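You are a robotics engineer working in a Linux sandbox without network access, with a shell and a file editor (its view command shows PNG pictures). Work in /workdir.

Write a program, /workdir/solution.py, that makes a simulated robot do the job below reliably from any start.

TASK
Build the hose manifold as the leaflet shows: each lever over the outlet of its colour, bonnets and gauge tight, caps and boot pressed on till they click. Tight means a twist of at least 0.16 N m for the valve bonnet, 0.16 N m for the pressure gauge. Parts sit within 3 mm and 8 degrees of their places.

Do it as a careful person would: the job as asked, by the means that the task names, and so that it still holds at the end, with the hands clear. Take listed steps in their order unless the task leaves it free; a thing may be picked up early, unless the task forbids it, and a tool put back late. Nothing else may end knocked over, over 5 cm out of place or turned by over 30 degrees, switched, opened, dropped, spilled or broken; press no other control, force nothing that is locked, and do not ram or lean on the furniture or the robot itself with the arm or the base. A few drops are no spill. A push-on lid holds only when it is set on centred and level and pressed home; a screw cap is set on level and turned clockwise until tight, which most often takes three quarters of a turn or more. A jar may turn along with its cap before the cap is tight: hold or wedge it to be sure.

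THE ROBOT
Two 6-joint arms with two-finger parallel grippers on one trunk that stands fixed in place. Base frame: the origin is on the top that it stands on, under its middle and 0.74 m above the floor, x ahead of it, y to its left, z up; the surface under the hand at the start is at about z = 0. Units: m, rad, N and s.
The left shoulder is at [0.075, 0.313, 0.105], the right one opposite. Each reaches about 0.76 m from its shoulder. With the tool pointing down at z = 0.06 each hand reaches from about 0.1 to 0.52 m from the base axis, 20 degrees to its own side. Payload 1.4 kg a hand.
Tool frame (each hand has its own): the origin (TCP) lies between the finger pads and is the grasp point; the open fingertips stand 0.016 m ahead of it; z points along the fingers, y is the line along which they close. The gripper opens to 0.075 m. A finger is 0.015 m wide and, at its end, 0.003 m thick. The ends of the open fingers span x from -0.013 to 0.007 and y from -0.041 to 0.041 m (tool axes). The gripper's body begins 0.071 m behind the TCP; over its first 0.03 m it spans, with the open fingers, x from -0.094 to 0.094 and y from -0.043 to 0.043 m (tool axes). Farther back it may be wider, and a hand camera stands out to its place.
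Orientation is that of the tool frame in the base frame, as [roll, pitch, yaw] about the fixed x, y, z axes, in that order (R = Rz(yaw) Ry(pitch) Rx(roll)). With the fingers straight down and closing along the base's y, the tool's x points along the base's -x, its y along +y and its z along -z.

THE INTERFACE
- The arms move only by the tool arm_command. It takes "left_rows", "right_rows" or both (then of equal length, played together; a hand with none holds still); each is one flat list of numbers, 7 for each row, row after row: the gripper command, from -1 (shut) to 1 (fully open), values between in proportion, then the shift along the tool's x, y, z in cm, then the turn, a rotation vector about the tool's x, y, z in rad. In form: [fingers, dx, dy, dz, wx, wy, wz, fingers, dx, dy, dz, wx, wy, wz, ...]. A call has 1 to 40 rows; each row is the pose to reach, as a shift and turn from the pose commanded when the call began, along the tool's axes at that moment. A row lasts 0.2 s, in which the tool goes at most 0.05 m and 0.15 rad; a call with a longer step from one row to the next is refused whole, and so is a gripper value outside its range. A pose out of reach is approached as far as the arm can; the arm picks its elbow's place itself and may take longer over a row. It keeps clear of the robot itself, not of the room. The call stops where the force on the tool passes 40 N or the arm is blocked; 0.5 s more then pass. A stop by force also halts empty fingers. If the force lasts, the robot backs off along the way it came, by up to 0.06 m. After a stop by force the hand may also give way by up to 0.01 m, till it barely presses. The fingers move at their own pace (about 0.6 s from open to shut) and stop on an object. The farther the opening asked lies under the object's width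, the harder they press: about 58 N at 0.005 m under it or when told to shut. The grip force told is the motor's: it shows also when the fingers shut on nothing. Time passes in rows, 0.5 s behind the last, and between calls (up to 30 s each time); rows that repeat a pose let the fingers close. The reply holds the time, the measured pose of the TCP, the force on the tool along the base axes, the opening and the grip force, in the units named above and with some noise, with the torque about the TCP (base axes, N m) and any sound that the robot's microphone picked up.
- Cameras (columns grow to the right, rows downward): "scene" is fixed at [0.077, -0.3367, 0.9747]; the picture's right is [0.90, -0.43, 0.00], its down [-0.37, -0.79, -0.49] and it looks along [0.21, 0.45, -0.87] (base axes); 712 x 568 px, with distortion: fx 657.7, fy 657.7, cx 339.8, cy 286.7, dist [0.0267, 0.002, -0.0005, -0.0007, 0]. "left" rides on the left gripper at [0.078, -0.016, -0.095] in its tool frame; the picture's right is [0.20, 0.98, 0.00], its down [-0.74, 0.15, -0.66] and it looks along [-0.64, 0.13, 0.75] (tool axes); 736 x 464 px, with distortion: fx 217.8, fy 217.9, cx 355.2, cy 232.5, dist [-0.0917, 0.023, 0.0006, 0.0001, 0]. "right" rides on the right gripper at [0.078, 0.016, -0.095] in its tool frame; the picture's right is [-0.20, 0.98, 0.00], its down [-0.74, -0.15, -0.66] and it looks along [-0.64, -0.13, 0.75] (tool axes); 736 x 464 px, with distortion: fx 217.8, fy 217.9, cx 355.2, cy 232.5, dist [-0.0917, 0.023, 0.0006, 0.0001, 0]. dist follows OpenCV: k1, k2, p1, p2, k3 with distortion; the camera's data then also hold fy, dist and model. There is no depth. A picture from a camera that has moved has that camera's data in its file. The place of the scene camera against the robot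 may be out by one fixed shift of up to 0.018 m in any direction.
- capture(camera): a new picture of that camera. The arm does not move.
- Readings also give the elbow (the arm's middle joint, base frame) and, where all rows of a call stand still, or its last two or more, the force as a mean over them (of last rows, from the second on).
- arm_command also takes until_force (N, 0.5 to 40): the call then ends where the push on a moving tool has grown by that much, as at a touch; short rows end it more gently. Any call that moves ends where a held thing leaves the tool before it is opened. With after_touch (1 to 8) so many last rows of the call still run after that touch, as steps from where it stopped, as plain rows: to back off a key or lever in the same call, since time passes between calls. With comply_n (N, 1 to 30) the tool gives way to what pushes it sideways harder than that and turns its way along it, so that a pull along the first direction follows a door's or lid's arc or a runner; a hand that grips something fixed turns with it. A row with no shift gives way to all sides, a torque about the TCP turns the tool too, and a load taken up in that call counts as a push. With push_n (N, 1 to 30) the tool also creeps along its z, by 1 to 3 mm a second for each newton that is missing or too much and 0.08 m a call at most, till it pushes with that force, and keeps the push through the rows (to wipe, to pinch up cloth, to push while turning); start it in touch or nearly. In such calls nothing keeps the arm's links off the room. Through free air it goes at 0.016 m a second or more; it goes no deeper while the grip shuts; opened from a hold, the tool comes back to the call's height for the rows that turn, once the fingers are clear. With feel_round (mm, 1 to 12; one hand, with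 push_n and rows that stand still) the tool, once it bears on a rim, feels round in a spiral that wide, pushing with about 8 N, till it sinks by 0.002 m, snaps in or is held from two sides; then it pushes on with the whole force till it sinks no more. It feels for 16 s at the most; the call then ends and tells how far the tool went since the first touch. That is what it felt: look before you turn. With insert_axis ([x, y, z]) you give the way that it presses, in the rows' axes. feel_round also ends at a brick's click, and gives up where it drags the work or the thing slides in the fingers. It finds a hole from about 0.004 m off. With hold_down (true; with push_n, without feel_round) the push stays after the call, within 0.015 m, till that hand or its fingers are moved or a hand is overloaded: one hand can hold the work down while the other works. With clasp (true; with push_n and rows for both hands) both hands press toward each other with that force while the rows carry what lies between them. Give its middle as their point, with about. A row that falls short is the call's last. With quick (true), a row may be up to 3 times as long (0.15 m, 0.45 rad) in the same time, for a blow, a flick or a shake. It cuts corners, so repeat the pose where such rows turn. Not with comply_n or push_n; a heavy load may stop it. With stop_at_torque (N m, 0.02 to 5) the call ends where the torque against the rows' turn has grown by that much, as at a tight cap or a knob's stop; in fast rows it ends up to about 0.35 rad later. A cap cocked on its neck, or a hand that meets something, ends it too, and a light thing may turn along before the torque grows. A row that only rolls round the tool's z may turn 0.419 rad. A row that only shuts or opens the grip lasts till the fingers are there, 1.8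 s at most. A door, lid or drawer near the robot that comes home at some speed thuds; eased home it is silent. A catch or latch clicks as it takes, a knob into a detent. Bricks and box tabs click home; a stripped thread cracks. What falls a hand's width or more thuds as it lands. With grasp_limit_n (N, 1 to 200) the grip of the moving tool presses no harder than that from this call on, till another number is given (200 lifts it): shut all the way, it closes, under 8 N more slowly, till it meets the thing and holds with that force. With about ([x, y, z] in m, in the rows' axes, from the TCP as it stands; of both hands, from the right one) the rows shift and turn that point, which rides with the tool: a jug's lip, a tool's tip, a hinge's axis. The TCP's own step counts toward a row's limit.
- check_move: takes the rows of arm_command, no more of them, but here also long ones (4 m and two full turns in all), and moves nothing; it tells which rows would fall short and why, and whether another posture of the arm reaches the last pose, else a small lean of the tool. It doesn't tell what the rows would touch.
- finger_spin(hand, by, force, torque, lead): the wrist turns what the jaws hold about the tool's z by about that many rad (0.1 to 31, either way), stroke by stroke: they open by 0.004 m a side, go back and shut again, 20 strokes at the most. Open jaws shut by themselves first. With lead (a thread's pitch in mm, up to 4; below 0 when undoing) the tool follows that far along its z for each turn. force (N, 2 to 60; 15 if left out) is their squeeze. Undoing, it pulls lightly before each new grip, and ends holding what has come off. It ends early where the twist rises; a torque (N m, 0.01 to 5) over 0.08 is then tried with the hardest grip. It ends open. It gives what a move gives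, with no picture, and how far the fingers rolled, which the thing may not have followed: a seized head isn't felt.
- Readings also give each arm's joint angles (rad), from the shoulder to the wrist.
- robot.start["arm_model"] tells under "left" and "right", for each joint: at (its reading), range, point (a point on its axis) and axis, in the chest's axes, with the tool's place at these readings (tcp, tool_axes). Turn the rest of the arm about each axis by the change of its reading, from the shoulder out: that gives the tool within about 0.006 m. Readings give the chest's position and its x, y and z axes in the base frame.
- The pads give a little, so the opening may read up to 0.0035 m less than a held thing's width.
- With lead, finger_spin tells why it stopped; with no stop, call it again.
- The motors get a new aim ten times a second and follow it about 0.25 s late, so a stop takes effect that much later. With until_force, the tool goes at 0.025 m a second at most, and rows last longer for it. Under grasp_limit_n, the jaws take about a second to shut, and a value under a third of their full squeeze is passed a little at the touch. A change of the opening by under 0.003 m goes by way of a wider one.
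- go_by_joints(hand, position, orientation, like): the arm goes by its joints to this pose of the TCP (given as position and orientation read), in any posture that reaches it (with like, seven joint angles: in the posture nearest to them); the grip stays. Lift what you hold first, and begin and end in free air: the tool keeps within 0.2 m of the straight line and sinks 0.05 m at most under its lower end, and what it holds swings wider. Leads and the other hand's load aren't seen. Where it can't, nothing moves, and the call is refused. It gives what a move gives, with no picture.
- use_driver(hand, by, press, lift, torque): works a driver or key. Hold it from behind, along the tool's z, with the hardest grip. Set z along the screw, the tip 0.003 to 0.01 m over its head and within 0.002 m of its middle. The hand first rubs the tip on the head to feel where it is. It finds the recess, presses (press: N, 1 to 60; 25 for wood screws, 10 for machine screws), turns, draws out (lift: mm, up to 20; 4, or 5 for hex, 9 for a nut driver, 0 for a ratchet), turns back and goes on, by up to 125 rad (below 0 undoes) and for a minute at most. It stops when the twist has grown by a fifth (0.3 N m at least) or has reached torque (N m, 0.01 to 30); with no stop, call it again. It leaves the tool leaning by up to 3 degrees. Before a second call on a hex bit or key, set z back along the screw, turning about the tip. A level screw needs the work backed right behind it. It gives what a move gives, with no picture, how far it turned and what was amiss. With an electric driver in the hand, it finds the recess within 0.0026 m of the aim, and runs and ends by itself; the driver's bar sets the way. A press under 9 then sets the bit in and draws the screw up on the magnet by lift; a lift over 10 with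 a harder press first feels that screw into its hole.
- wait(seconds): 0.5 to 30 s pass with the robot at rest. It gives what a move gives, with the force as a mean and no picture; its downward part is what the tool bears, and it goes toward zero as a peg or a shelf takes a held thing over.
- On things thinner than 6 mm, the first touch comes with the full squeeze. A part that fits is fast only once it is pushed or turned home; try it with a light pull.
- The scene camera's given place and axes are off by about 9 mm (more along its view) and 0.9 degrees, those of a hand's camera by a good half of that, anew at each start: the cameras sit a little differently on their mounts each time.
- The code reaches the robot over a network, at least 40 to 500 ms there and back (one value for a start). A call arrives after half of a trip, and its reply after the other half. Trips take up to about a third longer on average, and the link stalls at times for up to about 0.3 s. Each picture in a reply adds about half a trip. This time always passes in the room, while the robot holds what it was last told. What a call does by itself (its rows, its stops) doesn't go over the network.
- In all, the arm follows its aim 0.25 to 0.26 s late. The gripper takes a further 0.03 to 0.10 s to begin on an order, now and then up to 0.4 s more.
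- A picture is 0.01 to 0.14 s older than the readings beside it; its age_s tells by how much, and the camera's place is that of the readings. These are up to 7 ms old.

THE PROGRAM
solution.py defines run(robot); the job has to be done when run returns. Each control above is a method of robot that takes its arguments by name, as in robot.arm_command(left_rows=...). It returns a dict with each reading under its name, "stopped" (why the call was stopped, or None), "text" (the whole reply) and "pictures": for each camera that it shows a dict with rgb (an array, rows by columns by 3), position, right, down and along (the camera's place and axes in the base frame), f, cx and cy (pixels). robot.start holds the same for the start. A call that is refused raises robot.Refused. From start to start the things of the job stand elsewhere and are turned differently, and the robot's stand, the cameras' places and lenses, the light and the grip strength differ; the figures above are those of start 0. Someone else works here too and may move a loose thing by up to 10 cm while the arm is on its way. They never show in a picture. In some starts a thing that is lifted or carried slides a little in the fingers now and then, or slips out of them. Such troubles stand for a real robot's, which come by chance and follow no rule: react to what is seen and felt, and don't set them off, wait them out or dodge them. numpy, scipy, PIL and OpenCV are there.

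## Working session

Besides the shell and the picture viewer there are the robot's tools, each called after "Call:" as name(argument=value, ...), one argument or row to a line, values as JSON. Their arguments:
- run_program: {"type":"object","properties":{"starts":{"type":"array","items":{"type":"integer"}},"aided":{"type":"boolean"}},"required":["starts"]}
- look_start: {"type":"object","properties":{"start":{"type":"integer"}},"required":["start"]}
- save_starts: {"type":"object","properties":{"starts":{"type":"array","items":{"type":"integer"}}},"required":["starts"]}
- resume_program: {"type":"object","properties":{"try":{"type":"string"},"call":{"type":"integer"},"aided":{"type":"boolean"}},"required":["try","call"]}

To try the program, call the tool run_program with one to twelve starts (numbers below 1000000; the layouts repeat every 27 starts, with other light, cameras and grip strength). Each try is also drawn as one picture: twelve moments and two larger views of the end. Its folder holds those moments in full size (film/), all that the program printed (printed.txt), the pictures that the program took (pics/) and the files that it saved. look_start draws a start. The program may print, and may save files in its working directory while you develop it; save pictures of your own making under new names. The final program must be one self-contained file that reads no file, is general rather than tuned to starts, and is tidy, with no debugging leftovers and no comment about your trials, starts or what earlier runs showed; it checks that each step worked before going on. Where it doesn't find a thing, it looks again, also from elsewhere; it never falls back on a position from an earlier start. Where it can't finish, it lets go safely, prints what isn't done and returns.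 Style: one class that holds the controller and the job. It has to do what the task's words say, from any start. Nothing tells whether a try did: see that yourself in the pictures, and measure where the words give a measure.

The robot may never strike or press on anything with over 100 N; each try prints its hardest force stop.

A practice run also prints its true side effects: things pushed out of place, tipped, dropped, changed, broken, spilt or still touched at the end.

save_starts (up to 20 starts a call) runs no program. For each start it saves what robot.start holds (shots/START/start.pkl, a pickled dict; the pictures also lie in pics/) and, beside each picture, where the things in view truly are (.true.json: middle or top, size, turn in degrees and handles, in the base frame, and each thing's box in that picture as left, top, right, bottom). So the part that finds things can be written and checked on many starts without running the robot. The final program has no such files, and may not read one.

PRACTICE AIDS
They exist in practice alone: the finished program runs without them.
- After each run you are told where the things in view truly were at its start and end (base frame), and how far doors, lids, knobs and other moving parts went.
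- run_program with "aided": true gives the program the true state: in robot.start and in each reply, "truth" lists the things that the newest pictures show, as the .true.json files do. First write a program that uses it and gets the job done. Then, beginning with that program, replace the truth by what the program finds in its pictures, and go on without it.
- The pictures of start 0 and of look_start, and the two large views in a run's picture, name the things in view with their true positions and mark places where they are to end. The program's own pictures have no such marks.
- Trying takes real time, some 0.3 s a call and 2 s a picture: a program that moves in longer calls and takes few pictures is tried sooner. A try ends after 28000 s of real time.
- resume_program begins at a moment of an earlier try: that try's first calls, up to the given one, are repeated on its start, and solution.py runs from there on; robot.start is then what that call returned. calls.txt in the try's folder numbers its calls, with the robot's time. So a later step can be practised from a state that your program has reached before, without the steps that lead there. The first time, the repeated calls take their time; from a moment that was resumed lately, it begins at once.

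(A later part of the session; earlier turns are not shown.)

```bash
cd /workdir && sed -n 1,400p src/e_job.py
```

```text
    # ---------------------------------------------------------------- the survey

    def tour(self, arm, aside=0):
        """Takes pictures of the arm's side of the table, from lookouts that are turned aside by some degrees."""
        for index, (heading, reach, height, tilt, roll) in enumerate(LOOKOUTS[arm.name]):
            heading = rad(heading + arm.side * aside)
            goal = hand_pose(arm.base + polar(heading, reach) + UP * height, heading, rad(tilt), rad(roll + aside))
            if index:
                self.follow(arm, self.joint_path(arm, self.swing(arm, self.tip(arm), goal)))
            else:
                self.fly(arm, goal, WIDEST)
            yield self.look(arm)

    def survey(self):
        """Calibrates the arms, and finds the manifold and the parts."""
        self.park(self.left)
        self.park(self.right)
        views = []
        for arm in (self.right, self.left):
            views += self.tour(arm)
            arm.tip_pixels = self.fingertip_pixels([view for view in views if view.arm is arm])
        self.marks = self.map_table(views)
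        self.find_body(views)
        self.find_leaflet(views)
        for thing in self.marks:
            thing.support = sum(s.score ** 2 for s in thing.sightings if self.lies_free(s))
        for thing in sorted(self.marks, key=lambda t: -t.support):
            if thing.support > 0.45 and all(norm((thing.middle - other.middle)[:2]) > 0.022 for other in self.things):
                self.things.append(thing)
        for view in views:
            view.image = view.colours = view.open = None
        self.say("errors", *[a.errors[k:k + 6] for a in self.arms for k in (0, 6)]) #D
        self.say("body", self.body[:3, 3], np.degrees(bearing(self.body[:3, 0])), [v.name for v in self.valves]) #D
        self.say("things", " | ".join(k + " " + " ".join("%.1f%s" % (t.support, "L" * int(t.frame[2, 2] < .9)) for t in self.things if t.kind == k) for k in SHAPES)) #D

    def find_body(self, views):
        """Finds the manifold from its seats and port, and reads the colours of its outlets."""
        places = np.array([(0, PITCH, 0), (0, 0, 0), (0, -PITCH, 0), PORT])
        kinds = ("seat", "seat", "seat", "port")

        def matches(body):
            return [(place, t) for place, kind in zip(places, kinds) for t in self.marks
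                    if t.kind == kind and norm((carry(body, place) - t.middle)[:2]) < 0.007]

        marks = [t for t in self.marks if t.kind in kinds]
        bodies = [upright(one.middle * [1, 1, 0], bearing(other.middle - one.middle) - bearing(places[j] - places[i]))
                  @ pose(-places[i]) for one, other in permutations(marks, 2) for i, j in permutations(range(4), 2)
                  if (one.kind, other.kind) == (kinds[i], kinds[j])]
        found = max(map(matches, bodies), key=lambda pairs: sum(t.support ** 0.5 for _, t in pairs), default=[])
        if len(found) < 3:
            raise Trouble("the manifold is not in sight")
        model, seen = np.array([p for p, _ in found]), np.array([t.middle * [1, 1, 0] for _, t in found])
        one, other = model - model.mean(0), seen - seen.mean(0)
        self.body = upright(seen.mean(0), np.arctan2(np.cross(one, other)[:, 2].sum(), (one * other).sum())) @ pose(-model.mean(0))
        band = np.array([(x, 22 * np.sin(a), 30 + 22 * np.cos(a)) for x in (-49, -45, -41) for a in (-0.6, 0, 0.6)]) * MM
        names, votes = ("green", "yellow", "blue"), np.zeros((3, 3))
        for view, (index, place) in product(views, enumerate(places[:3])):
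            points = carry(self.body, place + band)
            if unit(carry(inv(view.pose), points))[:, 2].min() > 0.55:
                pixels = project(view, points)
                colours = value_at(view.colours, pixels)[value_at(view.open, pixels)]
                votes[index] += [(colours == colour).sum() for colour in (GREEN, BRASS, BLUE)]
        self.say("votes", votes.tolist()) #D
        order = max(permutations(range(3)), key=lambda order: votes[range(3), order].sum())
        *self.valves, self.port = (Record(name=name, frame=self.body @ pose(place), solids=SHAPES[kind], done=[],
                                          heading=0.0)
                                   for name, place, kind in zip([*(names[i] for i in order), "port"], places, kinds))

    def find_leaflet(self, views):
        """Finds the foot of the leaflet behind the manifold, which shows as a straight step from grey to white."""
        ahead, aside = self.body[0, 3] + np.arange(0.08, 0.3, 0.002), self.body[1, 3] + np.arange(-0.45, 0.45, 0.005)
        spots = np.stack(np.meshgrid(ahead, aside, [0], indexing="ij"), -1).reshape(-1, 3)
        total = count = 0
        for view in views:
            pixels, eye = project(view, spots), view.pose[:3, 3]
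            shows = value_at(view.open, pixels) & (unit(carry(inv(view.pose), spots))[:, 2] > 0.45)
            shows = (shows & (cast(self.fixtures(), eye, spots - eye)[0] > 1)).reshape(len(ahead), -1)
            light = np.log(value_at(view.image, pixels).mean(1) + 1).reshape(len(ahead), -1)
            both = shows[6:] & shows[:-6]
            total, count = total + both * np.clip(light[6:] - light[:-6], -0.25, 0.25), count + both
        width = round(2 * LEAFLET[0].half[1] / 0.005)
        steps = cv2.blur(total / np.maximum(count, 1), (width, 3), borderType=cv2.BORDER_CONSTANT)
        row, column = np.unravel_index(steps.argmax(), steps.shape)
        self.say("leaflet", np.array([ahead[row + 3], aside[column]]), "%.2f" % steps.max()) #D
        self.leaflet = placed(LEAFLET, pose((ahead[row + 3], aside[column], 0)))

    def fixtures(self):
        stations = [s for station in (*self.valves, self.port) for s in placed(station.solids, station.frame)]
        return placed(BODY, self.body) + stations + self.leaflet

    def obstacles(self, arm, near, but=None, reach=0.17):
        """The solids round a place that an arm has to keep clear of."""
        solids = [s for thing in without(self.things, but) for s in placed(SHAPES[thing.kind], thing.frame)]
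        solids += self.fixtures() + ROBOT + placed(ARM_BASE, pose(without(self.arms, arm)[0].base))
        return [s for s in solids if norm((s.frame[:3, 3] - near)[:2]) < reach + norm(s.half)]

    def obstacles_round(self, station):
        foot = station.frame[:3, 3]
        return [s for s in self.obstacles(self.left, foot) if norm((s.frame[:3, 3] - foot)[:2]) > 0.03]

    # ---------------------------------------------------------------- planning

    def room_for(self, arm, hand, opening, obstacles, rise=0.012):
        """How much room the hand has in a pose. It counts as little when the arm is nearly stretched or the wrist is
        near its stop, since the hand then steers badly.

        It is below zero if the hand can't get there, or can't rise from there."""
        finger = FINGER_POINTS + [0, opening / 2, 0]
        local = np.vstack([finger, finger * [1, -1, 1], PALM_POINTS])
        points = carry(hand, local)
        room = min(clearance(obstacles, points).min(), points[local[:, 2] < -0.05, 2].min() + 0.004)
        outward = (hand[:3, 3] - arm.base) * [1, 1, 0]
        for back in np.arange(0, norm(outward) - SWING_REACH[1], 0.05):
            room = min(room, clearance(self.leaflet, points + UP * 0.1 - unit(outward) * back).min())
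        q = self.joints_for(arm, hand) if room > 0 else None
        q = None if q is None else self.joints_for(arm, moved(hand, UP * rise), q)
        return -1 if q is None else min(room, 0.035 * (q[2] - ELBOW_STRAIGHT) ** 2, 0.1 * (arm.limits[1, 3] - q[3]))

    def room_by_robot(self, arm, hand):
        """How far the hand can stray from a pose near one of the arms' bases before the robot would meet itself."""
        if all(norm((hand[:3, 3] - a.base)[:2]) > 0.19 and norm(((hand @ arm.mount)[:3, 3] - a.base)[:2]) > 0.11 for a in self.arms):
            return 1.0
        try:
            path = self.route(arm, hand)
            path = path[::-(len(path) // 18 + 1)][::-1]
            rooms = [-1] * len(path)
            for room, stray in ((-1, 0.003), (0.003, 0.009)):
                for angle, height in product(rad([45, 135, 225, 315]), (0.018, -stray / 2)):
                    path += self.joint_path(arm, [moved(hand, polar(angle, stray) + UP * height)])
                    rooms.append(room)
            answer = self.robot.check_move(**self.rows_for(arm, path))["text"]
        except (Trouble, self.robot.Refused):
            return -1
        short = re.search(r"fall short: row (\d+)", answer)
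        self.say("      check", len(path), answer[:90]) #D
        return rooms[int(short[1]) - 1] if short else 0.009

    def opening_for(self, kind):
        return min(PARTS[kind].width + 0.022, WIDEST)

    def holding(self, in_hand, foot, heading):
        """The hand's pose that holds a thing upright with its foot there."""
        return upright(foot, heading) @ inv(in_hand)

    def mounting_room(self, kind, in_hand, station, heading):
        part, obstacles = PARTS[kind], self.obstacles_round(station)
        low = max(part.home, 0.075 - part.grip)
        hands = [self.holding(in_hand, station.frame[:3, 3] + UP * low, heading - twist)
                 for twist in {0, FIRST_TWIST * bool(part.turns)}]
        return min(self.room_for(self.left, hand, self.opening_for(kind), obstacles, top_of(station.solids) + 0.007 - low)
                   for hand in hands)

    def mounting_heading(self, kind, in_hand, station):
        """Which way a part, held like this, should point as it is mounted, and the hand's room then."""
        inward = bearing(self.left.base - station.frame[:3, 3]) + FIRST_TWIST / 2 * bool(PARTS[kind].turns)
        ways = []
        for heading in [station.heading] if "lever" in kind else inward + rad([0, 12, -12, 24, -24, 36, -36]):
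            ways.append((heading, self.mounting_room(kind, in_hand, station, heading)))
            if ways[-1][1] > AMPLE_ROOM:
                break
        return max(ways, key=lambda way: way[1])

    def lever_heading(self, kind, valve):
        """The way nearest to its outlet in which a lever can be set on."""
        outlet, inward = bearing(-self.body[:3, 0]), bearing(self.left.base - valve.frame[:3, 3])
        in_hand = inv(hand_pose(UP * 0.003, np.pi, rad(28)))
        for room, heading in product((AMPLE_ROOM, LEAST_ROOM), outlet + np.sign(wrap(inward - outlet)) * rad(np.arange(0, 66, 8))):
            if abs(wrap(heading - inward)) < rad(62) and self.mounting_room(kind, in_hand, valve, heading) > room:
                return heading
        raise DeadEnd(f"the {valve.name} valve is out of reach")

    def grasps(self, thing):
        """The ways of gripping a thing. Each costs the more, the more awkward it is and the more it is like one
        that was tried there in vain."""
        kind, lean = thing.kind, thing.frame[:3, 2]
        for arm in self.arms:
            outward, reach = bearing(thing.middle - arm.base), norm((thing.middle - arm.base)[:2])
            if reach > 0.78 or arm.side * outward < rad(-125):
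                continue
            tried = [g for g in self.tried if g.arm is arm and norm(g.thing.middle - thing.middle) < 0.03]
            if "lever" in kind:
                heading = bearing(thing.frame[:3, 0])
                ways = [(heading + np.pi, 0, 0)] + [(heading + flip + rad(skew), rad(skew), 0.055)
                                                   for flip in (0, np.pi) for skew in range(-48, 49, 12)]
            elif abs(lean[2]) < 0.95:
                ways = [(bearing(lean) + flip, 0, 0) for flip in (0, np.pi)]
            else:
                ways = [(outward + rad(offset), 0, 0) for offset in range(-105, 106, 15)]
            lowest = -50 if lean[2] < 0.95 else -20 if reach < 0.17 else 7
            for (yaw, skew, along), tilt in product(ways, range(lowest, 70 if reach > 0.5 else 53, 3)):
                grasp = Record(thing=thing, arm=arm, yaw=yaw, tilt=rad(tilt), skew=skew, along=along,
                               opening=min(self.opening_for(kind) + 0.03 * abs(skew), WIDEST))
                in_hand = tilt + np.degrees(np.arctan2(lean @ polar(yaw), lean[2]))
                grasp.direct = arm is self.left and not along and 0 <= in_hand <= 31
                grasp.cost = (abs((in_hand if grasp.direct else tilt) - PARTS[kind].tilt) + 0.4 * abs(np.degrees(skew))
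                              + 0.12 * abs(np.degrees(wrap(yaw - outward))) + RELAY_COST * (not grasp.direct) + 15 * (reach < 0.17)
                              + sum(12 for g in tried if abs(wrap(g.yaw - yaw)) < rad(20) and abs(g.tilt - rad(tilt)) < rad(7)))
                yield grasp

    def grasp_poses(self, grasp, frame):
        """The hand's pose for a grasp of a thing at frame, and that thing's pose in the shut hand."""
        kind, height = grasp.thing.kind, PARTS[grasp.thing.kind].grip
        above = (height == 0) * 0.009 * abs(np.sin(grasp.tilt)) - 0.005 * norm(frame[:2, 2])
        beyond = polar(grasp.yaw, (0.004 if height else 0.008) * np.sin(grasp.tilt) * (abs(frame[2, 2]) > 0.95))
        hand = hand_pose(carry(frame, (grasp.along, 0, height)) + UP * above + beyond, grasp.yaw, grasp.tilt)
        if "lever" in kind:
            heading = grasp.yaw + np.round((bearing(frame[:3, 0]) - grasp.yaw) / np.pi) * np.pi
            return hand, inv(hand) @ upright(carry(frame, (grasp.along, 0, 0)), heading) @ pose((-grasp.along, 0, 0))
        across = unit(np.cross(-hand[:3, 1], frame[:3, 2]))
        return hand, inv(hand) @ pose(frame[:3, 3], np.c_[across, np.cross(frame[:3, 2], across), frame[:3, 2]])

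    def plan(self, things, station):
        """The best grasp by which one of the things can be mounted, or put down in a better place."""
        obstacles = {(id(t), arm.name): self.obstacles(arm, t.middle, but=t) for t, arm in product(things, self.arms)}
        best, headings = None, {}
        for grasp in sorted((grasp for thing in things for grasp in self.grasps(thing)), key=lambda grasp: grasp.cost):
            if best and grasp.cost > best.cost:
                break
            arm, thing, (hand, in_hand) = grasp.arm, grasp.thing, self.grasp_poses(grasp, grasp.thing.frame)
            room = self.room_for(arm, hand, grasp.opening, obstacles[id(thing), arm.name])
            if room < 0.001:
                continue
            key = id(thing), grasp.tilt
            if grasp.direct and key not in headings:
                headings[key] = self.mounting_heading(thing.kind, in_hand, station)
            if grasp.direct and headings[key][1] > LEAST_ROOM:
                heading, cost = headings[key][0], grasp.cost + 4000 * max(AMPLE_ROOM - headings[key][1], 0)
            else:
                heading, cost = None, grasp.cost + 2 * RELAY_COST * grasp.direct
                over_table = max(palm_height(stance @ inv(in_hand)) for stance in stances(thing.kind, thing.frame))
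                if over_table < 0:
                    continue
                room = min(room, over_table + 0.004)
            if not best or cost + tightness(room) < best.cost:
                room = min(room, self.room_by_robot(arm, hand))
            if room >= 0.001 and (not best or cost + tightness(room) < best.cost):
                best = Record(**{**vars(grasp), "cost": cost + tightness(room), "room": room, "heading": heading})
        return best

    def free_place(self, arm):
        """The pose in which to put the held thing down, so that the left hand can take it well."""
        kind, in_hand = arm.held.kind, arm.held.frame
        spots = np.array([(x, y, 0.0) for x in np.arange(0.1, 0.5, 0.02) for y in np.arange(-0.14, 0.7, 0.02)])
        free = clearance(self.obstacles(arm, spots.mean(0), reach=1), spots)
        reach, own = (norm(spots - a.base, axis=1) for a in (self.left, arm))
        costs = 600 * np.maximum(0.075 - free, 0) + 60 * abs(reach - 0.33) + 150 * np.maximum(own - 0.38, 0)
        costs += 1000 * np.maximum(0.23 - np.minimum(reach, own), 0)
        facing = (self.left if "lever" in kind else arm).base
        ways = [stance for stance in stances(kind, arm.held.lay) if palm_height(stance @ inv(in_hand)) > -0.006]
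        places = [(costs[i] + 0.1 * abs(offset) + 30 * (stance[2, 2] < 0.95),
                   upright(spots[i], bearing(facing - spots[i]) + rad(offset)) @ stance)
                  for i in np.argsort(costs)[:60] for offset in range(-180, 180, 15) for stance in ways]
        for _, frame in sorted(places, key=lambda place: place[0]):
            spot, hand = frame[:3, 3], moved(frame, UP * 0.006) @ inv(in_hand)
            obstacles, points = self.obstacles(arm, spot), edges_of(placed(SHAPES[kind], frame), spot + UP, 0.01)[0]
            if (clearance(obstacles, points).min() > 0.012 and self.room_for(arm, hand, self.opening_for(kind), obstacles) > 0.004
                    and self.room_by_robot(arm, hand) > 0.004):
                if frame[2, 2] > 0.95:
                    return frame
                again = self.plan([Record(kind=kind, frame=frame, middle=carry(frame, middle_of(kind)))], self.station)
                if again and again.arm is self.left and again.room > 0.004:
                    return frame
        raise Trouble(f"there is no room to put the {kind} down")

    # ---------------------------------------------------------------- taking and putting down

    def fetch(self, kind, station):
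        """Gets a part into the left hand, held so that it can be mounted; returns which way it should point then."""
        asides = [9, 18]
        for attempt in range(12):
            wanted = 1 if station is self.port or "lever" in kind else sum(kind not in v.done for v in self.valves)
            things = sorted((t for t in self.things if t.kind == kind), key=lambda t: -t.support)[:wanted]
            grasp = self.plan(things, station)
            awkward = grasp and attempt < 4 and (grasp.room < 0.0025 or grasp.tilt > rad(35) and not PARTS[kind].grip)
            if (grasp is None or awkward) and any(self.drag(*way) for way in product(things, self.arms)):
                continue
            if grasp is None and not asides:
                raise DeadEnd(f"no {kind} is within reach")
            if grasp is None:
                self.search(kind, asides.pop(0))
            elif self.pick(grasp):
                if grasp.heading is not None:
                    return grasp.heading
                self.put_down(grasp.arm)
        raise Trouble(f"the {kind} could not be picked up")

    def search(self, kind, aside):
        """Looks over the table again, from other places, till a thing of a kind is well seen."""
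        self.say("search", kind) #D
        self.things = [t for t in self.things if t.kind != kind]
        for arm in sorted(self.arms, key=lambda arm: arm.parked):
            for view in self.tour(arm, aside):
                if any(t.kind == kind and t.support > 1.2 for t in self.update_map(view)):
                    return

    def viewpoints(self, arm, thing, hand, opening):
        """Poses from which to look at a thing that the hand is bound for; the first is over the hand's pose there."""
        hover, lean = moved(hand, UP * 0.085), hand[:3, 2] * [1, 1, 0]
        back = moved(hover, -0.06 * lean)
        if norm(lean) > 0.42 and self.room_for(arm, back, opening, self.obstacles(arm, back[:3, 3], but=thing)) > 0.005:
            yield back
        yield hover
        earlier = [self.tip(arm, s.view.q) for s in sorted(thing.sightings, key=lambda s: s.distance / s.score) if s.view.arm is arm]
        yield from [place for place in earlier if place[2, 3] > 0.13 and norm((place - hover)[:3, 3]) > 0.04][:1]
        outward, reach = bearing(thing.middle - arm.base), norm((thing.middle - arm.base)[:2])
        yield hand_pose(arm.base + polar(outward, np.clip(reach - 0.04, 0.18, 0.54)) + UP * TRAVEL_HEIGHT, outward, rad(8), rad(60))

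    def find_below(self, arm, thing, hand, opening):
        """Brings the hand over its pose at a thing; whether the thing is seen to lie there still."""
        planned, axis, known = thing.frame, 0 if "lever" in thing.kind else 2, len(self.marks)
        for place in self.viewpoints(arm, thing, hand, opening):
            self.fly(arm, place, opening)
            seen = self.sees(self.look(arm), thing)
            if seen or any(t.kind == thing.kind and t.support > 0.45 for t in self.marks[known:]):
                break
            self.say("   not seen") #D
        if not seen:
            self.say("   gone") #D
            self.things = without(self.things, thing)
            return False
        thing.frame = self.resting_frame(thing.sightings[-1])
        thing.middle = carry(thing.frame, middle_of(thing.kind))
        self.say("   look1", (thing.frame - planned)[:3, 3], "%.2f" % thing.sightings[-1].score) #D
        if norm((thing.frame - planned)[:3, 3]) > 0.012 or thing.frame[:3, axis] @ planned[:3, axis] < np.cos(rad(12)):
            return False
        if norm((place - hand)[:2, 3]) > 0.05:
            self.fly(arm, moved(hand, UP * 0.085))
        elif norm((place - hand)[:2, 3]) > 0.001:
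            self.glide(arm, moved(hand, UP * 0.085), rest=0)
        return True

    def drag(self, thing, arm):
        """Draws a far, flat thing nearer with the shut fingertips on its top; False if that can't be tried.

        The hand lies on its side for this, which lets it reach farther."""
        solids = SHAPES[thing.kind]
        if top_of(solids) > 0.03 or not 0.55 < norm(thing.middle - arm.base) < 0.8:
            return False
        outward, obstacles = bearing(thing.middle - arm.base), self.obstacles(arm, thing.middle, but=thing)
        rim = edges_of(placed(solids, thing.frame), thing.middle + UP, 0.01)[0]

        def hands(shift, tilt, roll):
            top = thing.middle * [1, 1, 0] + UP * (main_solid(thing.kind).high + 0.003)
            return [hand_pose(top + shift * share, outward, tilt, roll) for share in np.linspace(0, 1, 10)]

        def merit(way):
            room = min(self.room_for(arm, hand, 0, obstacles) for hand in hands(*way)[::3])
            return min(room, 0.006) + 0.05 * (way[0] @ polar(outward + np.pi) - 0.01 * way[1]) if room > 0.002 else -1

        shifts = [polar(outward + rad(aside), -length) for aside in range(-60, 61, 20) for length in (0.05, 0.09)]
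        shifts = [shift for shift in shifts if all(clearance(obstacles, rim + shift * share).min() > 0.012 for share in (0.5, 1))]
        way = max(product(shifts, rad(np.arange(40, 65, 4)), rad([90, -90])), key=merit, default=None)
        if way is None or merit(way) < 0:
            return False
        self.say("drag", thing.kind, arm.name, thing.middle, way[0], np.degrees(way[1]), np.degrees(way[2])) #D
        if self.find_below(arm, thing, hands(*way)[0], 0.04):
            start = moved(hands(*way)[0], polar(outward, 0.003) - self.dip_drift(arm, 0.008))
            self.glide(arm, start, opening=0, rest=2)
            self.steer(arm, start[:3, 3], 0.002, height_tolerance=0.003, tries=3)
            self.touch_down(arm)
            self.say("   on top", self.tip(arm)[:3, 3] - thing.middle * [1, 1, 0]) #D
            self.truth(thing.kind.split()[-1]) #D
            top, count = self.tip(arm), round(norm(way[0]) / 0.004)
            path = self.joint_path(arm, [moved(top, way[0] * (i + 1) / count) for i in range(count)])
            self.follow(arm, [q - 10 * self.jacobian(arm, q)[2] / STIFFNESS for q in [arm.q] * 2 + path])
            self.say("   dragged to", (self.tip(arm) - top)[:3, 3], self.reply[arm.name + "_wrist_force"]) #D
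            if self.tip_height(arm) > 0.5 * main_solid(thing.kind).high - 0.002:
                self.things = without(self.things, thing)
                self.enter_thing(thing.kind, moved(thing.frame, (self.tip(arm) - top)[:3, 3] * [1, 1, 0]), 10)
            self.rest(arm)
            self.glide(arm, moved(self.tip(arm), UP * 0.05))
        return True

    def pick(self, grasp):
        """Picks a thing up; False if it isn't where it was."""
        arm, thing, part = grasp.arm, grasp.thing, PARTS[grasp.thing.kind]
        self.say("pick", thing.kind, arm.name, thing.middle, "yaw %.0f tilt %.0f skew %.0f" % tuple(np.degrees([wrap(grasp.yaw - bearing(thing.middle - arm.base)), grasp.tilt, grasp.skew])), "room %.0f" % (1000 * grasp.room), "direct" if grasp.heading is not None else "relay") #D
        self.tried.append(grasp)
        for _ in range(2):
            planned = thing.frame
            if not self.find_below(arm, thing, self.grasp_poses(grasp, planned)[0], grasp.opening):
                return False
            frame = thing.frame
            if "lever" in thing.kind:
                grasp.yaw += wrap(bearing(frame[:3, 0]) - bearing(planned[:3, 0]))
            hand = self.grasp_poses(grasp, frame)[0]
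            if self.room_for(arm, hand, grasp.opening, self.obstacles(arm, thing.middle, but=thing)) < min(0.001, grasp.room / 4):
                self.say("   no room") #D
                return False
            if not self.glide(arm, moved(hand, UP * 0.016), rest=2):
                return False
            if self.sees(self.look(arm), thing):
                break
            self.say("   look2 failed") #D
        sighting = thing.sightings[-1] #D
        self.say("   look2", (self.resting_frame(sighting) - frame)[:3, 3], "%.2f" % sighting.score, "depth z %.1f" % (1000 * sighting.frame[2, 3])) #D
        hand, in_hand = self.grasp_poses(grasp, self.close_frame(thing, 0.0, 0.0035))
        if part.grip:
            self.steer(arm, hand[:3, 3], 0.001, height_tolerance=0.0012)
```

```bash
cd /workdir && sed -n 400,806p src/e_job.py
```

```text
            self.steer(arm, hand[:3, 3], 0.001, height_tolerance=0.0012)
        for _ in range(0 if part.grip else 2):
            self.steer(arm, hand[:3, 3] - self.dip_drift(arm, 0.007), 0.001, height_tolerance=0.002)
            self.touch_down(arm)
            arm.touches.append(Record(q=arm.q, slope=None))
            hand, in_hand = self.grasp_poses(grasp, self.close_frame(thing, self.tip_height(arm), 0.001))
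            self.say("   TOUCH %s %.1f" % (arm.name, 1000 * self.tip_height(arm)), "r %.2f" % norm((hand[:3, 3] - arm.base)[:2]), (hand - self.tip(arm))[:3, 3]) #D
            if norm((hand - self.tip(arm))[:2, 3]) < 0.003:
                break
        in_hand = inv(self.tip(arm)) @ hand @ in_hand
        in_hand[1, 3] -= carry(in_hand, (grasp.along, 0, part.grip))[1]
        self.grip(arm, thing.kind, in_hand, grasp.along, thing.frame)
        self.things = [other for other in self.things if norm(other.middle - thing.middle) > 0.02]
        self.tried.clear()
        self.glide(arm, moved(self.tip(arm), UP * 0.03), rest=2)
        self.see_held(self.look(arm), depth=0.0015 if part.grip else 0.0004)
        return True

    def close_frame(self, thing, table, doubt):
        """Where a thing rests by its last sighting, on a table at about that height. The flatter the camera looks at
        it, the more its size in the picture counts instead."""
        sighting = thing.sightings[-1]
        middle = carry(sighting.frame, middle_of(thing.kind))
        steepness = (sighting.view.pose[2, 3] - middle[2]) / sighting.distance
        by_size = np.clip(middle[2] - thing.middle[2], -0.008, 0.008)
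        return self.resting_frame(sighting, table + (by_size - table) / (1 + (0.0025 * steepness / doubt) ** 2))

    def sees(self, view, thing):
        return any(shown is thing for shown in self.update_map(view, thing.middle))

    def grip(self, arm, kind, in_hand, along=0.0, lay=np.eye(4)):
        width = HANDLE_WIDTH if along else PARTS[kind].width
        self.rest(arm, 0)
        self.say("   width", arm.width, in_hand[:3, 3]) #D
        if not -0.001 < arm.width - width < 0.002:
            self.rest(arm, self.opening_for(kind))
            raise Trouble(f"the fingers did not get hold of the {kind}")
        arm.held = Record(kind=kind, frame=in_hand, width=arm.width, along=along, lay=lay)

    def let_go(self, arm, opening):
        arm.held = None
        self.rest(arm, opening)

    def put_down(self, arm):
        kind, frame = arm.held.kind, self.free_place(arm)
        self.say("put down", kind, frame[:3, 3], "%.0f" % np.degrees(wrap(bearing(frame[:3, 0]) - bearing(self.left.base - frame[:3, 3]))), frame[:3, 2]) #D
        self.fly(arm, moved(frame, UP * 0.03) @ inv(arm.held.frame))
        self.see_held(self.look(arm))
        self.glide(arm, moved(frame, UP * 0.008) @ inv(arm.held.frame), 0.008)
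        self.touch_down(arm)
        self.enter_thing(kind, moved(frame, (self.tip(arm) @ arm.held.frame - frame)[:3, 3] * [1, 1, 0]), 10)
        self.let_go(arm, self.opening_for(kind))
        self.glide(arm, moved(self.tip(arm), UP * 0.05))

    # ---------------------------------------------------------------- mounting

    def see_held(self, view, depth=0.0, blockers=()):
        """Fits the held thing anew. Its distance from the camera shows badly, so unless it has slid down in the
        fingers, that changes only by about depth."""
        held, tip = view.arm.held, self.tip(view.arm)
        frame, solids, heading = tip @ held.frame, shape_of(held.kind), 0.03 * ("lever" in held.kind)
        ray = unit(frame[:3, 3] - view.pose[:3, 3])
        across = unit(np.cross(ray, UP))
        near, score = fit(view, solids, frame, [0.001, 0.001, depth, 0.02, 0.02, heading], 4, blockers,
                          axes=np.c_[across, np.cross(ray, across), ray])
        if score < 0.6:
            slid, better = fit(view, solids, frame, [0.0007, 0.0007, 0.006, 0.1, 0.1, heading], 16, blockers,
                               pivot=(held.along, 0, PARTS[held.kind].grip))
            if better > score + 0.15:
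                near, score = slid, better
                self.say("    SLID") #D
        self.say("    held %.2f" % score, (inv(tip) @ near)[:3, 3], "axis", near[:2, 2]) #D
        self.show(view, solids, near, blockers) #D
        if score > 0.4:
            held.frame = inv(tip) @ near

    def see_station(self, view, station, blockers, search=5):
        frame, score = fit(view, station.solids, station.frame, [0.002, 0.002, 0, 0, 0, 0], search, blockers)
        self.show(view, station.solids, frame, blockers) #D
        self.say("    station %.2f" % score, (frame - station.frame)[:3, 3]) #D
        if score > 0.35:
            station.frame = frame

    def aim_at(self, station, search=5):
        """Looks at the held thing and at its place."""
        arm, view = self.left, self.look(self.left)
        self.see_held(view, blockers=placed(station.solids, station.frame))
        self.see_station(view, station, placed(SHAPES[arm.held.kind], self.tip(arm) @ arm.held.frame), search)

    def held_foot(self):
        return carry(self.tip(self.left), self.left.held.frame[:3, 3])

    def lower_to(self, station, height, heading):
        self.glide(self.left, self.holding(self.left.held.frame, station.frame[:3, 3] + UP * height, heading), 0.005)

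    def lifts_off(self, height):
        """Lifts the held part's foot to about this height; False if something holds it down."""
        arm = self.left
        self.dip(arm, self.held_foot()[2] - height)
        if self.held_foot()[2] > height - 0.0035:
            return True
        rise = -self.dip(arm, self.held_foot()[2] - height - 0.007)
        self.say("    pull %.1f" % (1000 * rise), self.reply["left_wrist_force"]) #D
        self.rest(arm)
        return rise > 0.003

    def thread_catches(self, station, heading):
        """Gives the held part a first twist, and tries with a pull whether its thread has caught."""
        arm, foot, hand = self.left, self.held_foot(), self.tip(self.left)
        self.follow(arm, self.joint_path(arm, [upright(foot - UP * 0.003, -angle) @ pose(-foot) @ hand
                                               for angle in np.linspace(0, FIRST_TWIST, 7)[1:]]))
        self.say("    twisted", self.held_foot() - foot, self.reply["left_wrist_force"]) #D
        height = PARTS[arm.held.kind].edges[-1] + 0.006
        if not self.lifts_off(height):
            return True
        self.lower_to(station, height, heading)
        return False

    def slide_held(self, rise):
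        """Moves the estimate of the held part along the camera's line of sight, so that it comes higher by rise."""
        arm, tip = self.left, self.tip(self.left)
        ray = self.held_foot() - (tip @ arm.mount)[:3, 3]
        arm.held.frame = inv(tip) @ moved(tip @ arm.held.frame, ray / ray[2] * rise)

    def pass_edge(self, station, edge, heading):
        """Works the held part's foot down past an edge, peck by peck, till it is through or its thread has caught.

        Where the part first stops on the edge, that tells how far from the camera it truly is."""
        arm, part = self.left, PARTS[self.left.held.kind]
        ahead, threaded = polar(bearing(-self.tip(arm)[:3, 0])), part.turns and edge == part.edges[-1]
        stop = None
        for attempt, (along, across) in enumerate(SEARCH):
            if self.held_foot()[2] < edge + 0.003:
                self.lifts_off(edge + 0.006)
            if attempt and edge == part.edges[0] and (attempt == 1 or stop > edge):
                self.slide_held(np.clip(edge - 0.0006 - stop, -0.003, 0.003))
            if attempt in (0, 1, 5):
                self.aim_at(station)
            goal = station.frame[:3, 3] + UP * edge + (along * ahead + across * np.cross(UP, ahead)) * MM
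            self.steer(arm, goal - self.dip_drift(arm, 0.004), 0.0004, arm.held.frame[:3, 3])
            self.dip(arm, self.held_foot()[2] - edge + 0.01, rows=4)
            stop = self.held_foot()[2]
            self.say("   peck %s %.0f" % (arm.held.kind, edge * 1000), attempt, (along, across), self.held_foot() - station.frame[:3, 3] - UP * edge, "lag", (arm.aim - arm.q)[1:2]) #D
            if not self.fast and norm((self.held_foot() - goal)[:2]) > 0.006:
                continue
            if threaded and stop < edge + 0.004 and self.thread_catches(station, heading):
                return
            if self.fast or not threaded and stop < edge - min(0.005, 0.6 * (edge - part.home)):
                return
        raise Trouble(f"the {arm.held.kind} would not go on")

    def bring(self, station, heading):
        """Brings the held part over its station."""
        arm, top = self.left, top_of(station.solids)
        self.fly(arm, self.holding(arm.held.frame, station.frame[:3, 3] + UP * (top + 0.014), heading))
        self.aim_at(station, search=8)
        if (self.tip(arm) @ arm.held.frame)[2, 2] < np.cos(rad(2.5)):
            self.lower_to(station, top + 0.009, heading)
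        self.steer(arm, station.frame[:3, 3] + UP * (top + 0.007), 0.001, arm.held.frame[:3, 3], 0.002)

    def set_on(self, station, heading):
        """Works the held part down onto its station."""
        part = PARTS[self.left.held.kind]
        for edge in part.edges:
            if self.held_foot()[2] > edge + 0.014:
                self.lower_to(station, edge + 0.005, heading)
            if self.held_foot()[2] > edge - 0.006:
                self.pass_edge(station, edge, heading)
        low = max(part.home, 0.08 - part.grip) + 0.002 * part.turns
        for _ in range(3):
            if self.held_foot()[2] > low + 0.004:
                self.lower_to(station, low, heading)
                self.say("    lowered", self.held_foot() - station.frame[:3, 3]) #D

    def screw(self, station, kind, free_turns):
        """Turns the part on a station clockwise, stroke by stroke, till it is tight; briskly for its free turns."""
        arm, part, opening = self.left, PARTS[kind], self.opening_for(kind) - 0.006
        obstacles, height = self.obstacles_round(station), self.held_foot()[2]
        sink = (height - part.home) / (2 * np.pi * part.turns)
        outward, turned, enough = bearing(station.frame[:3, 3] - arm.base), 0.0, 0.55
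        self.let_go(arm, opening)

        def hand(angle, tilt):
            above = max(height - sink * turned, part.home) + part.grip
            return hand_pose(station.frame[:3, 3] + UP * above, outward + angle, tilt)

        def angle_now():
            return wrap(bearing(-self.tip(arm)[:3, 0]) - outward)

        def strokes(first, last, step):
            return self.joint_path(arm, [hand(a, tilt) for a in np.linspace(first, last, int(abs(last - first) / step) + 2)[1:]])

        def stroke_end(side, tilt):
            blocked = (a for a in rad(np.arange(20, 61, 5)) if self.room_for(arm, hand(side * a, tilt), opening, obstacles, 0.004) < 0.006)
            return side * (next(blocked, rad(65)) - rad(5))

        tilt = max(rad([12, 17, 22, 27, 32]), key=lambda t: stroke_end(1, t) - stroke_end(-1, t) - t)
        most, least = stroke_end(1, tilt), stroke_end(-1, tilt)
        self.say("screw", kind, np.degrees(tilt), np.degrees(most), np.degrees(least)) #D
        self.glide(arm, hand(angle_now(), tilt), rest=0)
        while turned < 2 * np.pi * (part.turns + 1.5):
            self.follow(arm, strokes(angle_now(), most, 0.125), opening, rest=1)
            self.steer(arm, hand(most, tilt)[:3, 3], 0.002, height_tolerance=0.002, tries=2)
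            self.rest(arm, 0)
            if abs(arm.width - part.width) > 0.004:
                raise Trouble(f"the fingers lost the {kind}")
            start = angle_now()
            step = 0.12 if turned + start - least < 2 * np.pi * free_turns else 0.07
            if not self.follow(arm, strokes(start, least, step), rest=0, stop_at_torque=0.25) or self.twist() > 0.3:
                stop = angle_now()
                for extra in rad(np.arange(2, 13, 2)):
                    self.follow(arm, self.joint_path(arm, [hand(stop - extra, tilt)]))
                    self.say("    more %.2f" % self.twist(), "%.1f" % np.degrees(stop - angle_now())) #D
                    if self.twist() > enough:
                        self.say("   tight after %.2f turns" % ((turned + start - angle_now()) / 2 / np.pi)) #D
                        self.fast = True
                        return self.rest(arm)
                if self.twist() > 0.3:  # the fingers slip before the twist is that high
                    enough = max(enough - 0.08, 0.33)
            turned += max(start - angle_now(), 0.2)
            self.say("   stroke %.2f" % (turned / 2 / np.pi), "%.2f" % self.twist(), self.tip(arm)[:3, 3] - hand(least, tilt)[:3, 3]) #D
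            self.rest(arm, opening)
        raise Trouble(f"the {kind} does not tighten")

    def twist(self):
        return self.reply["left_torque"][2]

    def click_home(self, kind):
        point = carry(self.left.held.frame, (0, 0, PARTS[kind].grip))
        for force in (8, 13, 18, 23, 28):
            if not self.fast:
                self.press(self.left, force, point)
        if not self.fast:
            raise Trouble(f"the {kind} did not click")

    def square_plug(self, valve, heading):
        """Turns a plug till its flats lie along heading, as the width of a grip on them tells."""
        arm, place = self.left, valve.frame[:3, 3] + UP * 0.101
        tilt = next((t for t in rad(np.arange(8, 40, 3)) if all(self.joints_for(
            arm, hand_pose(place + UP * 0.01, heading + np.pi + a, t)) is not None for a in (-0.25, 0.25))), rad(40))
        way = -np.sign(wrap(heading - bearing(arm.base - place))) or 1

        def hand(angle, above=0.0):
            return hand_pose(valve.frame[:3, 3] + UP * (0.101 + above), heading + np.pi + angle, tilt)

        self.fly(arm, hand(0, 0.035), 0.03)
        self.see_station(self.look(arm), valve, (), 8)
        self.glide(arm, hand(0), 0.01)
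        for _ in range(10):
            self.steer(arm, hand(0)[:3, 3], 0.001, tries=4)
            self.rest(arm, 0)
            self.say("   flats", arm.width) #D
            self.truth("plug") #D
            if arm.width < 0.0074:
                self.rest(arm, 0.03)
                return
            self.glide(arm, hand(way * rad(26)))
            self.rest(arm, 0.03)
            self.glide(arm, hand(0), rest=2)
        raise Trouble("a plug would not turn")

    def swing_lever(self, valve, angle):
        """Pushes a lever, which points off its outlet by angle, round with the shut fingertips."""
        arm, outlet, side = self.left, bearing(-self.body[:3, 0]), np.sign(angle)

        def hand(angle, gap=0.0, height=0.093):
            place = carry(upright(valve.frame[:3, 3], outlet + angle), (0.056, side * (0.0173 + gap), height))
            return hand_pose(place, bearing(place - arm.base), rad(12))

        self.say("   swing %.1f" % np.degrees(angle)) #D
        self.fly(arm, hand(angle, 0.007, 0.13), 0)
        self.glide(arm, hand(angle, 0.007), 0.01)
        self.follow(arm, self.joint_path(arm, [hand(a) for a in np.linspace(angle, side * 0.03, int(abs(angle) / 0.07) + 3)]))
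        self.steer(arm, hand(0)[:3, 3], 0.001, height_tolerance=0.003, tries=3)
        self.glide(arm, hand(0, 0.006, 0.1), 0.005)
        self.glide(arm, hand(0, 0.006, 0.13))
        valve.heading = outlet

    def fit_on(self, view, station, kind):
        """How clearly a picture shows a part on a station, and where."""
        solids, home, fixed, found = shape_of(kind), PARTS[kind].home, self.fixtures(), []
        self.see_station(view, station, placed(solids, upright(station.frame[:3, 3] + UP * home, station.heading)))
        own = placed(station.solids, station.frame)
        for height in np.arange(home, top_of(station.solids) + 0.003, 0.009):
            frame, edges = fit(view, solids, upright(station.frame[:3, 3] + UP * height, station.heading),
                               [0.0004, 0.0004, 0.004, 0, 0, 0.1 * ("lever" in kind)], 6, own)
            colour = colour_match(view, solids, frame, own + fixed[:1])[0]
            found.append((edges + 0.3 * colour - 2 * abs(frame[2, 3] - home), frame))
        score, frame = max(found, key=lambda f: f[0])
        self.show(view, solids, frame, own) #D
        self.say("  CHECK", kind, "%.2f" % score, frame[:3, 3] - station.frame[:3, 3] - UP * home, "heading %.1f" % np.degrees(wrap(bearing(frame[:3, 0]) - station.heading)), "fast" * self.fast, " ".join("%.2f" % f[0] for f in found)) #D
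        return score, frame

    def seen_on(self, station, kind):
        """Where a part stands on a station; None if it isn't there, seen from three sides."""
        arm, foot = self.left, station.frame[:3, 3]
        for aside in rad([0, 35, -35]):
            if aside or norm(self.tip(arm)[:2, 3] - foot[:2]) > 0.03 or self.tip(arm)[2, 3] < 0.11:
                self.fly(arm, hand_pose(foot + UP * TRAVEL_HEIGHT, bearing(foot - arm.base) + aside, rad(10)), WIDEST)
            score, frame = self.fit_on(self.look(arm), station, kind)
            self.truth(kind.split()[-1]) #D
            if score > 0.6:
                return frame
        return None

    def take_again(self, station, kind, frame):
        """Grips a part that stands on its station but isn't home; returns which way it points."""
        arm, part, foot = self.left, PARTS[kind], frame[:3, 3]
        for tilt in rad(np.arange(11, 33, 3)):
            in_hand = inv(hand_pose(UP * max(part.grip, 0.003), np.pi, tilt))
            heading, room = self.mounting_heading(kind, in_hand, station)
            if room > (AMPLE_ROOM if tilt < rad(28) else LEAST_ROOM):
                hand = self.holding(in_hand, foot, heading)
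                self.fly(arm, moved(hand, UP * 0.04), self.opening_for(kind))
                self.glide(arm, hand, 0.01)
                self.steer(arm, hand[:3, 3], 0.001)
                self.grip(arm, kind, in_hand)
                self.see_held(self.look(arm), 0.0015, placed(station.solids, station.frame))
                return heading
        raise Trouble(f"the {kind} is out of reach")

    # ---------------------------------------------------------------- the job

    def mount(self, kind, station, frame):
        """Puts a part in its place. If it already stands on its station, frame tells where."""
        arm, part = self.left, PARTS[kind]
        if frame is None:
            self.fast = False
            if "lever" in kind:
                station.heading = self.lever_heading(kind, station)
                self.square_plug(station, station.heading)
            heading = self.fetch(kind, station)
            self.bring(station, heading)
        else:
            heading = self.take_again(station, kind, frame)
        self.set_on(station, heading)
        if part.turns:
            self.screw(station, kind, part.turns - 0.5 if frame is None else 0)
        if part.clicks:
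            self.click_home(kind)
        self.let_go(arm, self.opening_for(kind))
        self.glide(arm, moved(self.tip(arm), UP * 0.045), 0.01)

    def free_hands(self):
        """Lifts the hands clear after a mishap, and puts down what they hold."""
        for arm in self.arms:
            try:
                if not arm.held and arm.opening == 0:
                    self.rest(arm, min(arm.width + 0.02, WIDEST))
                self.rise(arm)
                if arm.held:
                    self.put_down(arm)
            except (Trouble, self.robot.Refused) as trouble:
                print(f"{arm.name} hand: {trouble}")
                self.say("TROUBLE freeing", trouble) #D

    def install(self, kind, station):
        """Mounts a part, again and again till it is seen to sit right."""
        part, frame, outlet, self.station = PARTS[kind], None, bearing(-self.body[:3, 0]), station
        for _ in range(7):
            try:
                if "lever" in kind and frame is not None and frame[2, 3] < part.home + part.proud:
                    self.swing_lever(station, wrap(bearing(frame[:3, 0]) - outlet))
                else:
                    self.mount(kind, station, frame)
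            except (Trouble, self.robot.Refused) as trouble:
                print(f"{kind}: {trouble}")
                self.say("TROUBLE", trouble) #D
                self.free_hands()
            frame = self.seen_on(station, kind)
            if frame is None or frame[2, 3] > part.home + part.proud or ((part.turns or part.clicks) and not self.fast):
                continue
            if "lever" not in kind or abs(wrap(bearing(frame[:3, 0]) - outlet)) < rad(3):
                station.solids = station.solids + placed(shape_of(kind), upright(UP * part.home, np.pi))
                station.done.append(kind)
                return
        raise DeadEnd(f"the {kind} could not be mounted")

    def steps(self):
        """The leaflet's steps in their order, the farthest valve first."""
        valves = sorted(self.valves, key=lambda valve: -norm(valve.frame[:3, 3] - self.left.base))
        return [*product(("plug", "ring", "bonnet"), valves), ("gauge", self.port), ("boot", self.port),
                *product(["collar"], valves), *((valve.name + " lever", valve) for valve in valves), *product(["cap"], valves)]

    def build(self):
        """Does the job, or as much of it as can be done in order, and leaves the hands clear."""
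        steps = None
        try:
            self.survey()
            steps = self.steps()
            while steps:
                self.install(*steps[0])
                steps.pop(0)
            print("The manifold is built.")
        except (Trouble, DeadEnd, self.robot.Refused) as trouble:
            left = "all of the job" if steps is None else ", ".join(f"{kind} ({station.name})" for kind, station in steps)
            print(f"Stopped, as {trouble}. Not done: {left}.")
            self.free_hands()
        for arm in self.arms:
            try:
                self.park(arm)
            except (Trouble, self.robot.Refused) as trouble:
                print(f"{arm.name} hand: {trouble}")


def run(robot):
    ManifoldBuilder(robot).build()
```

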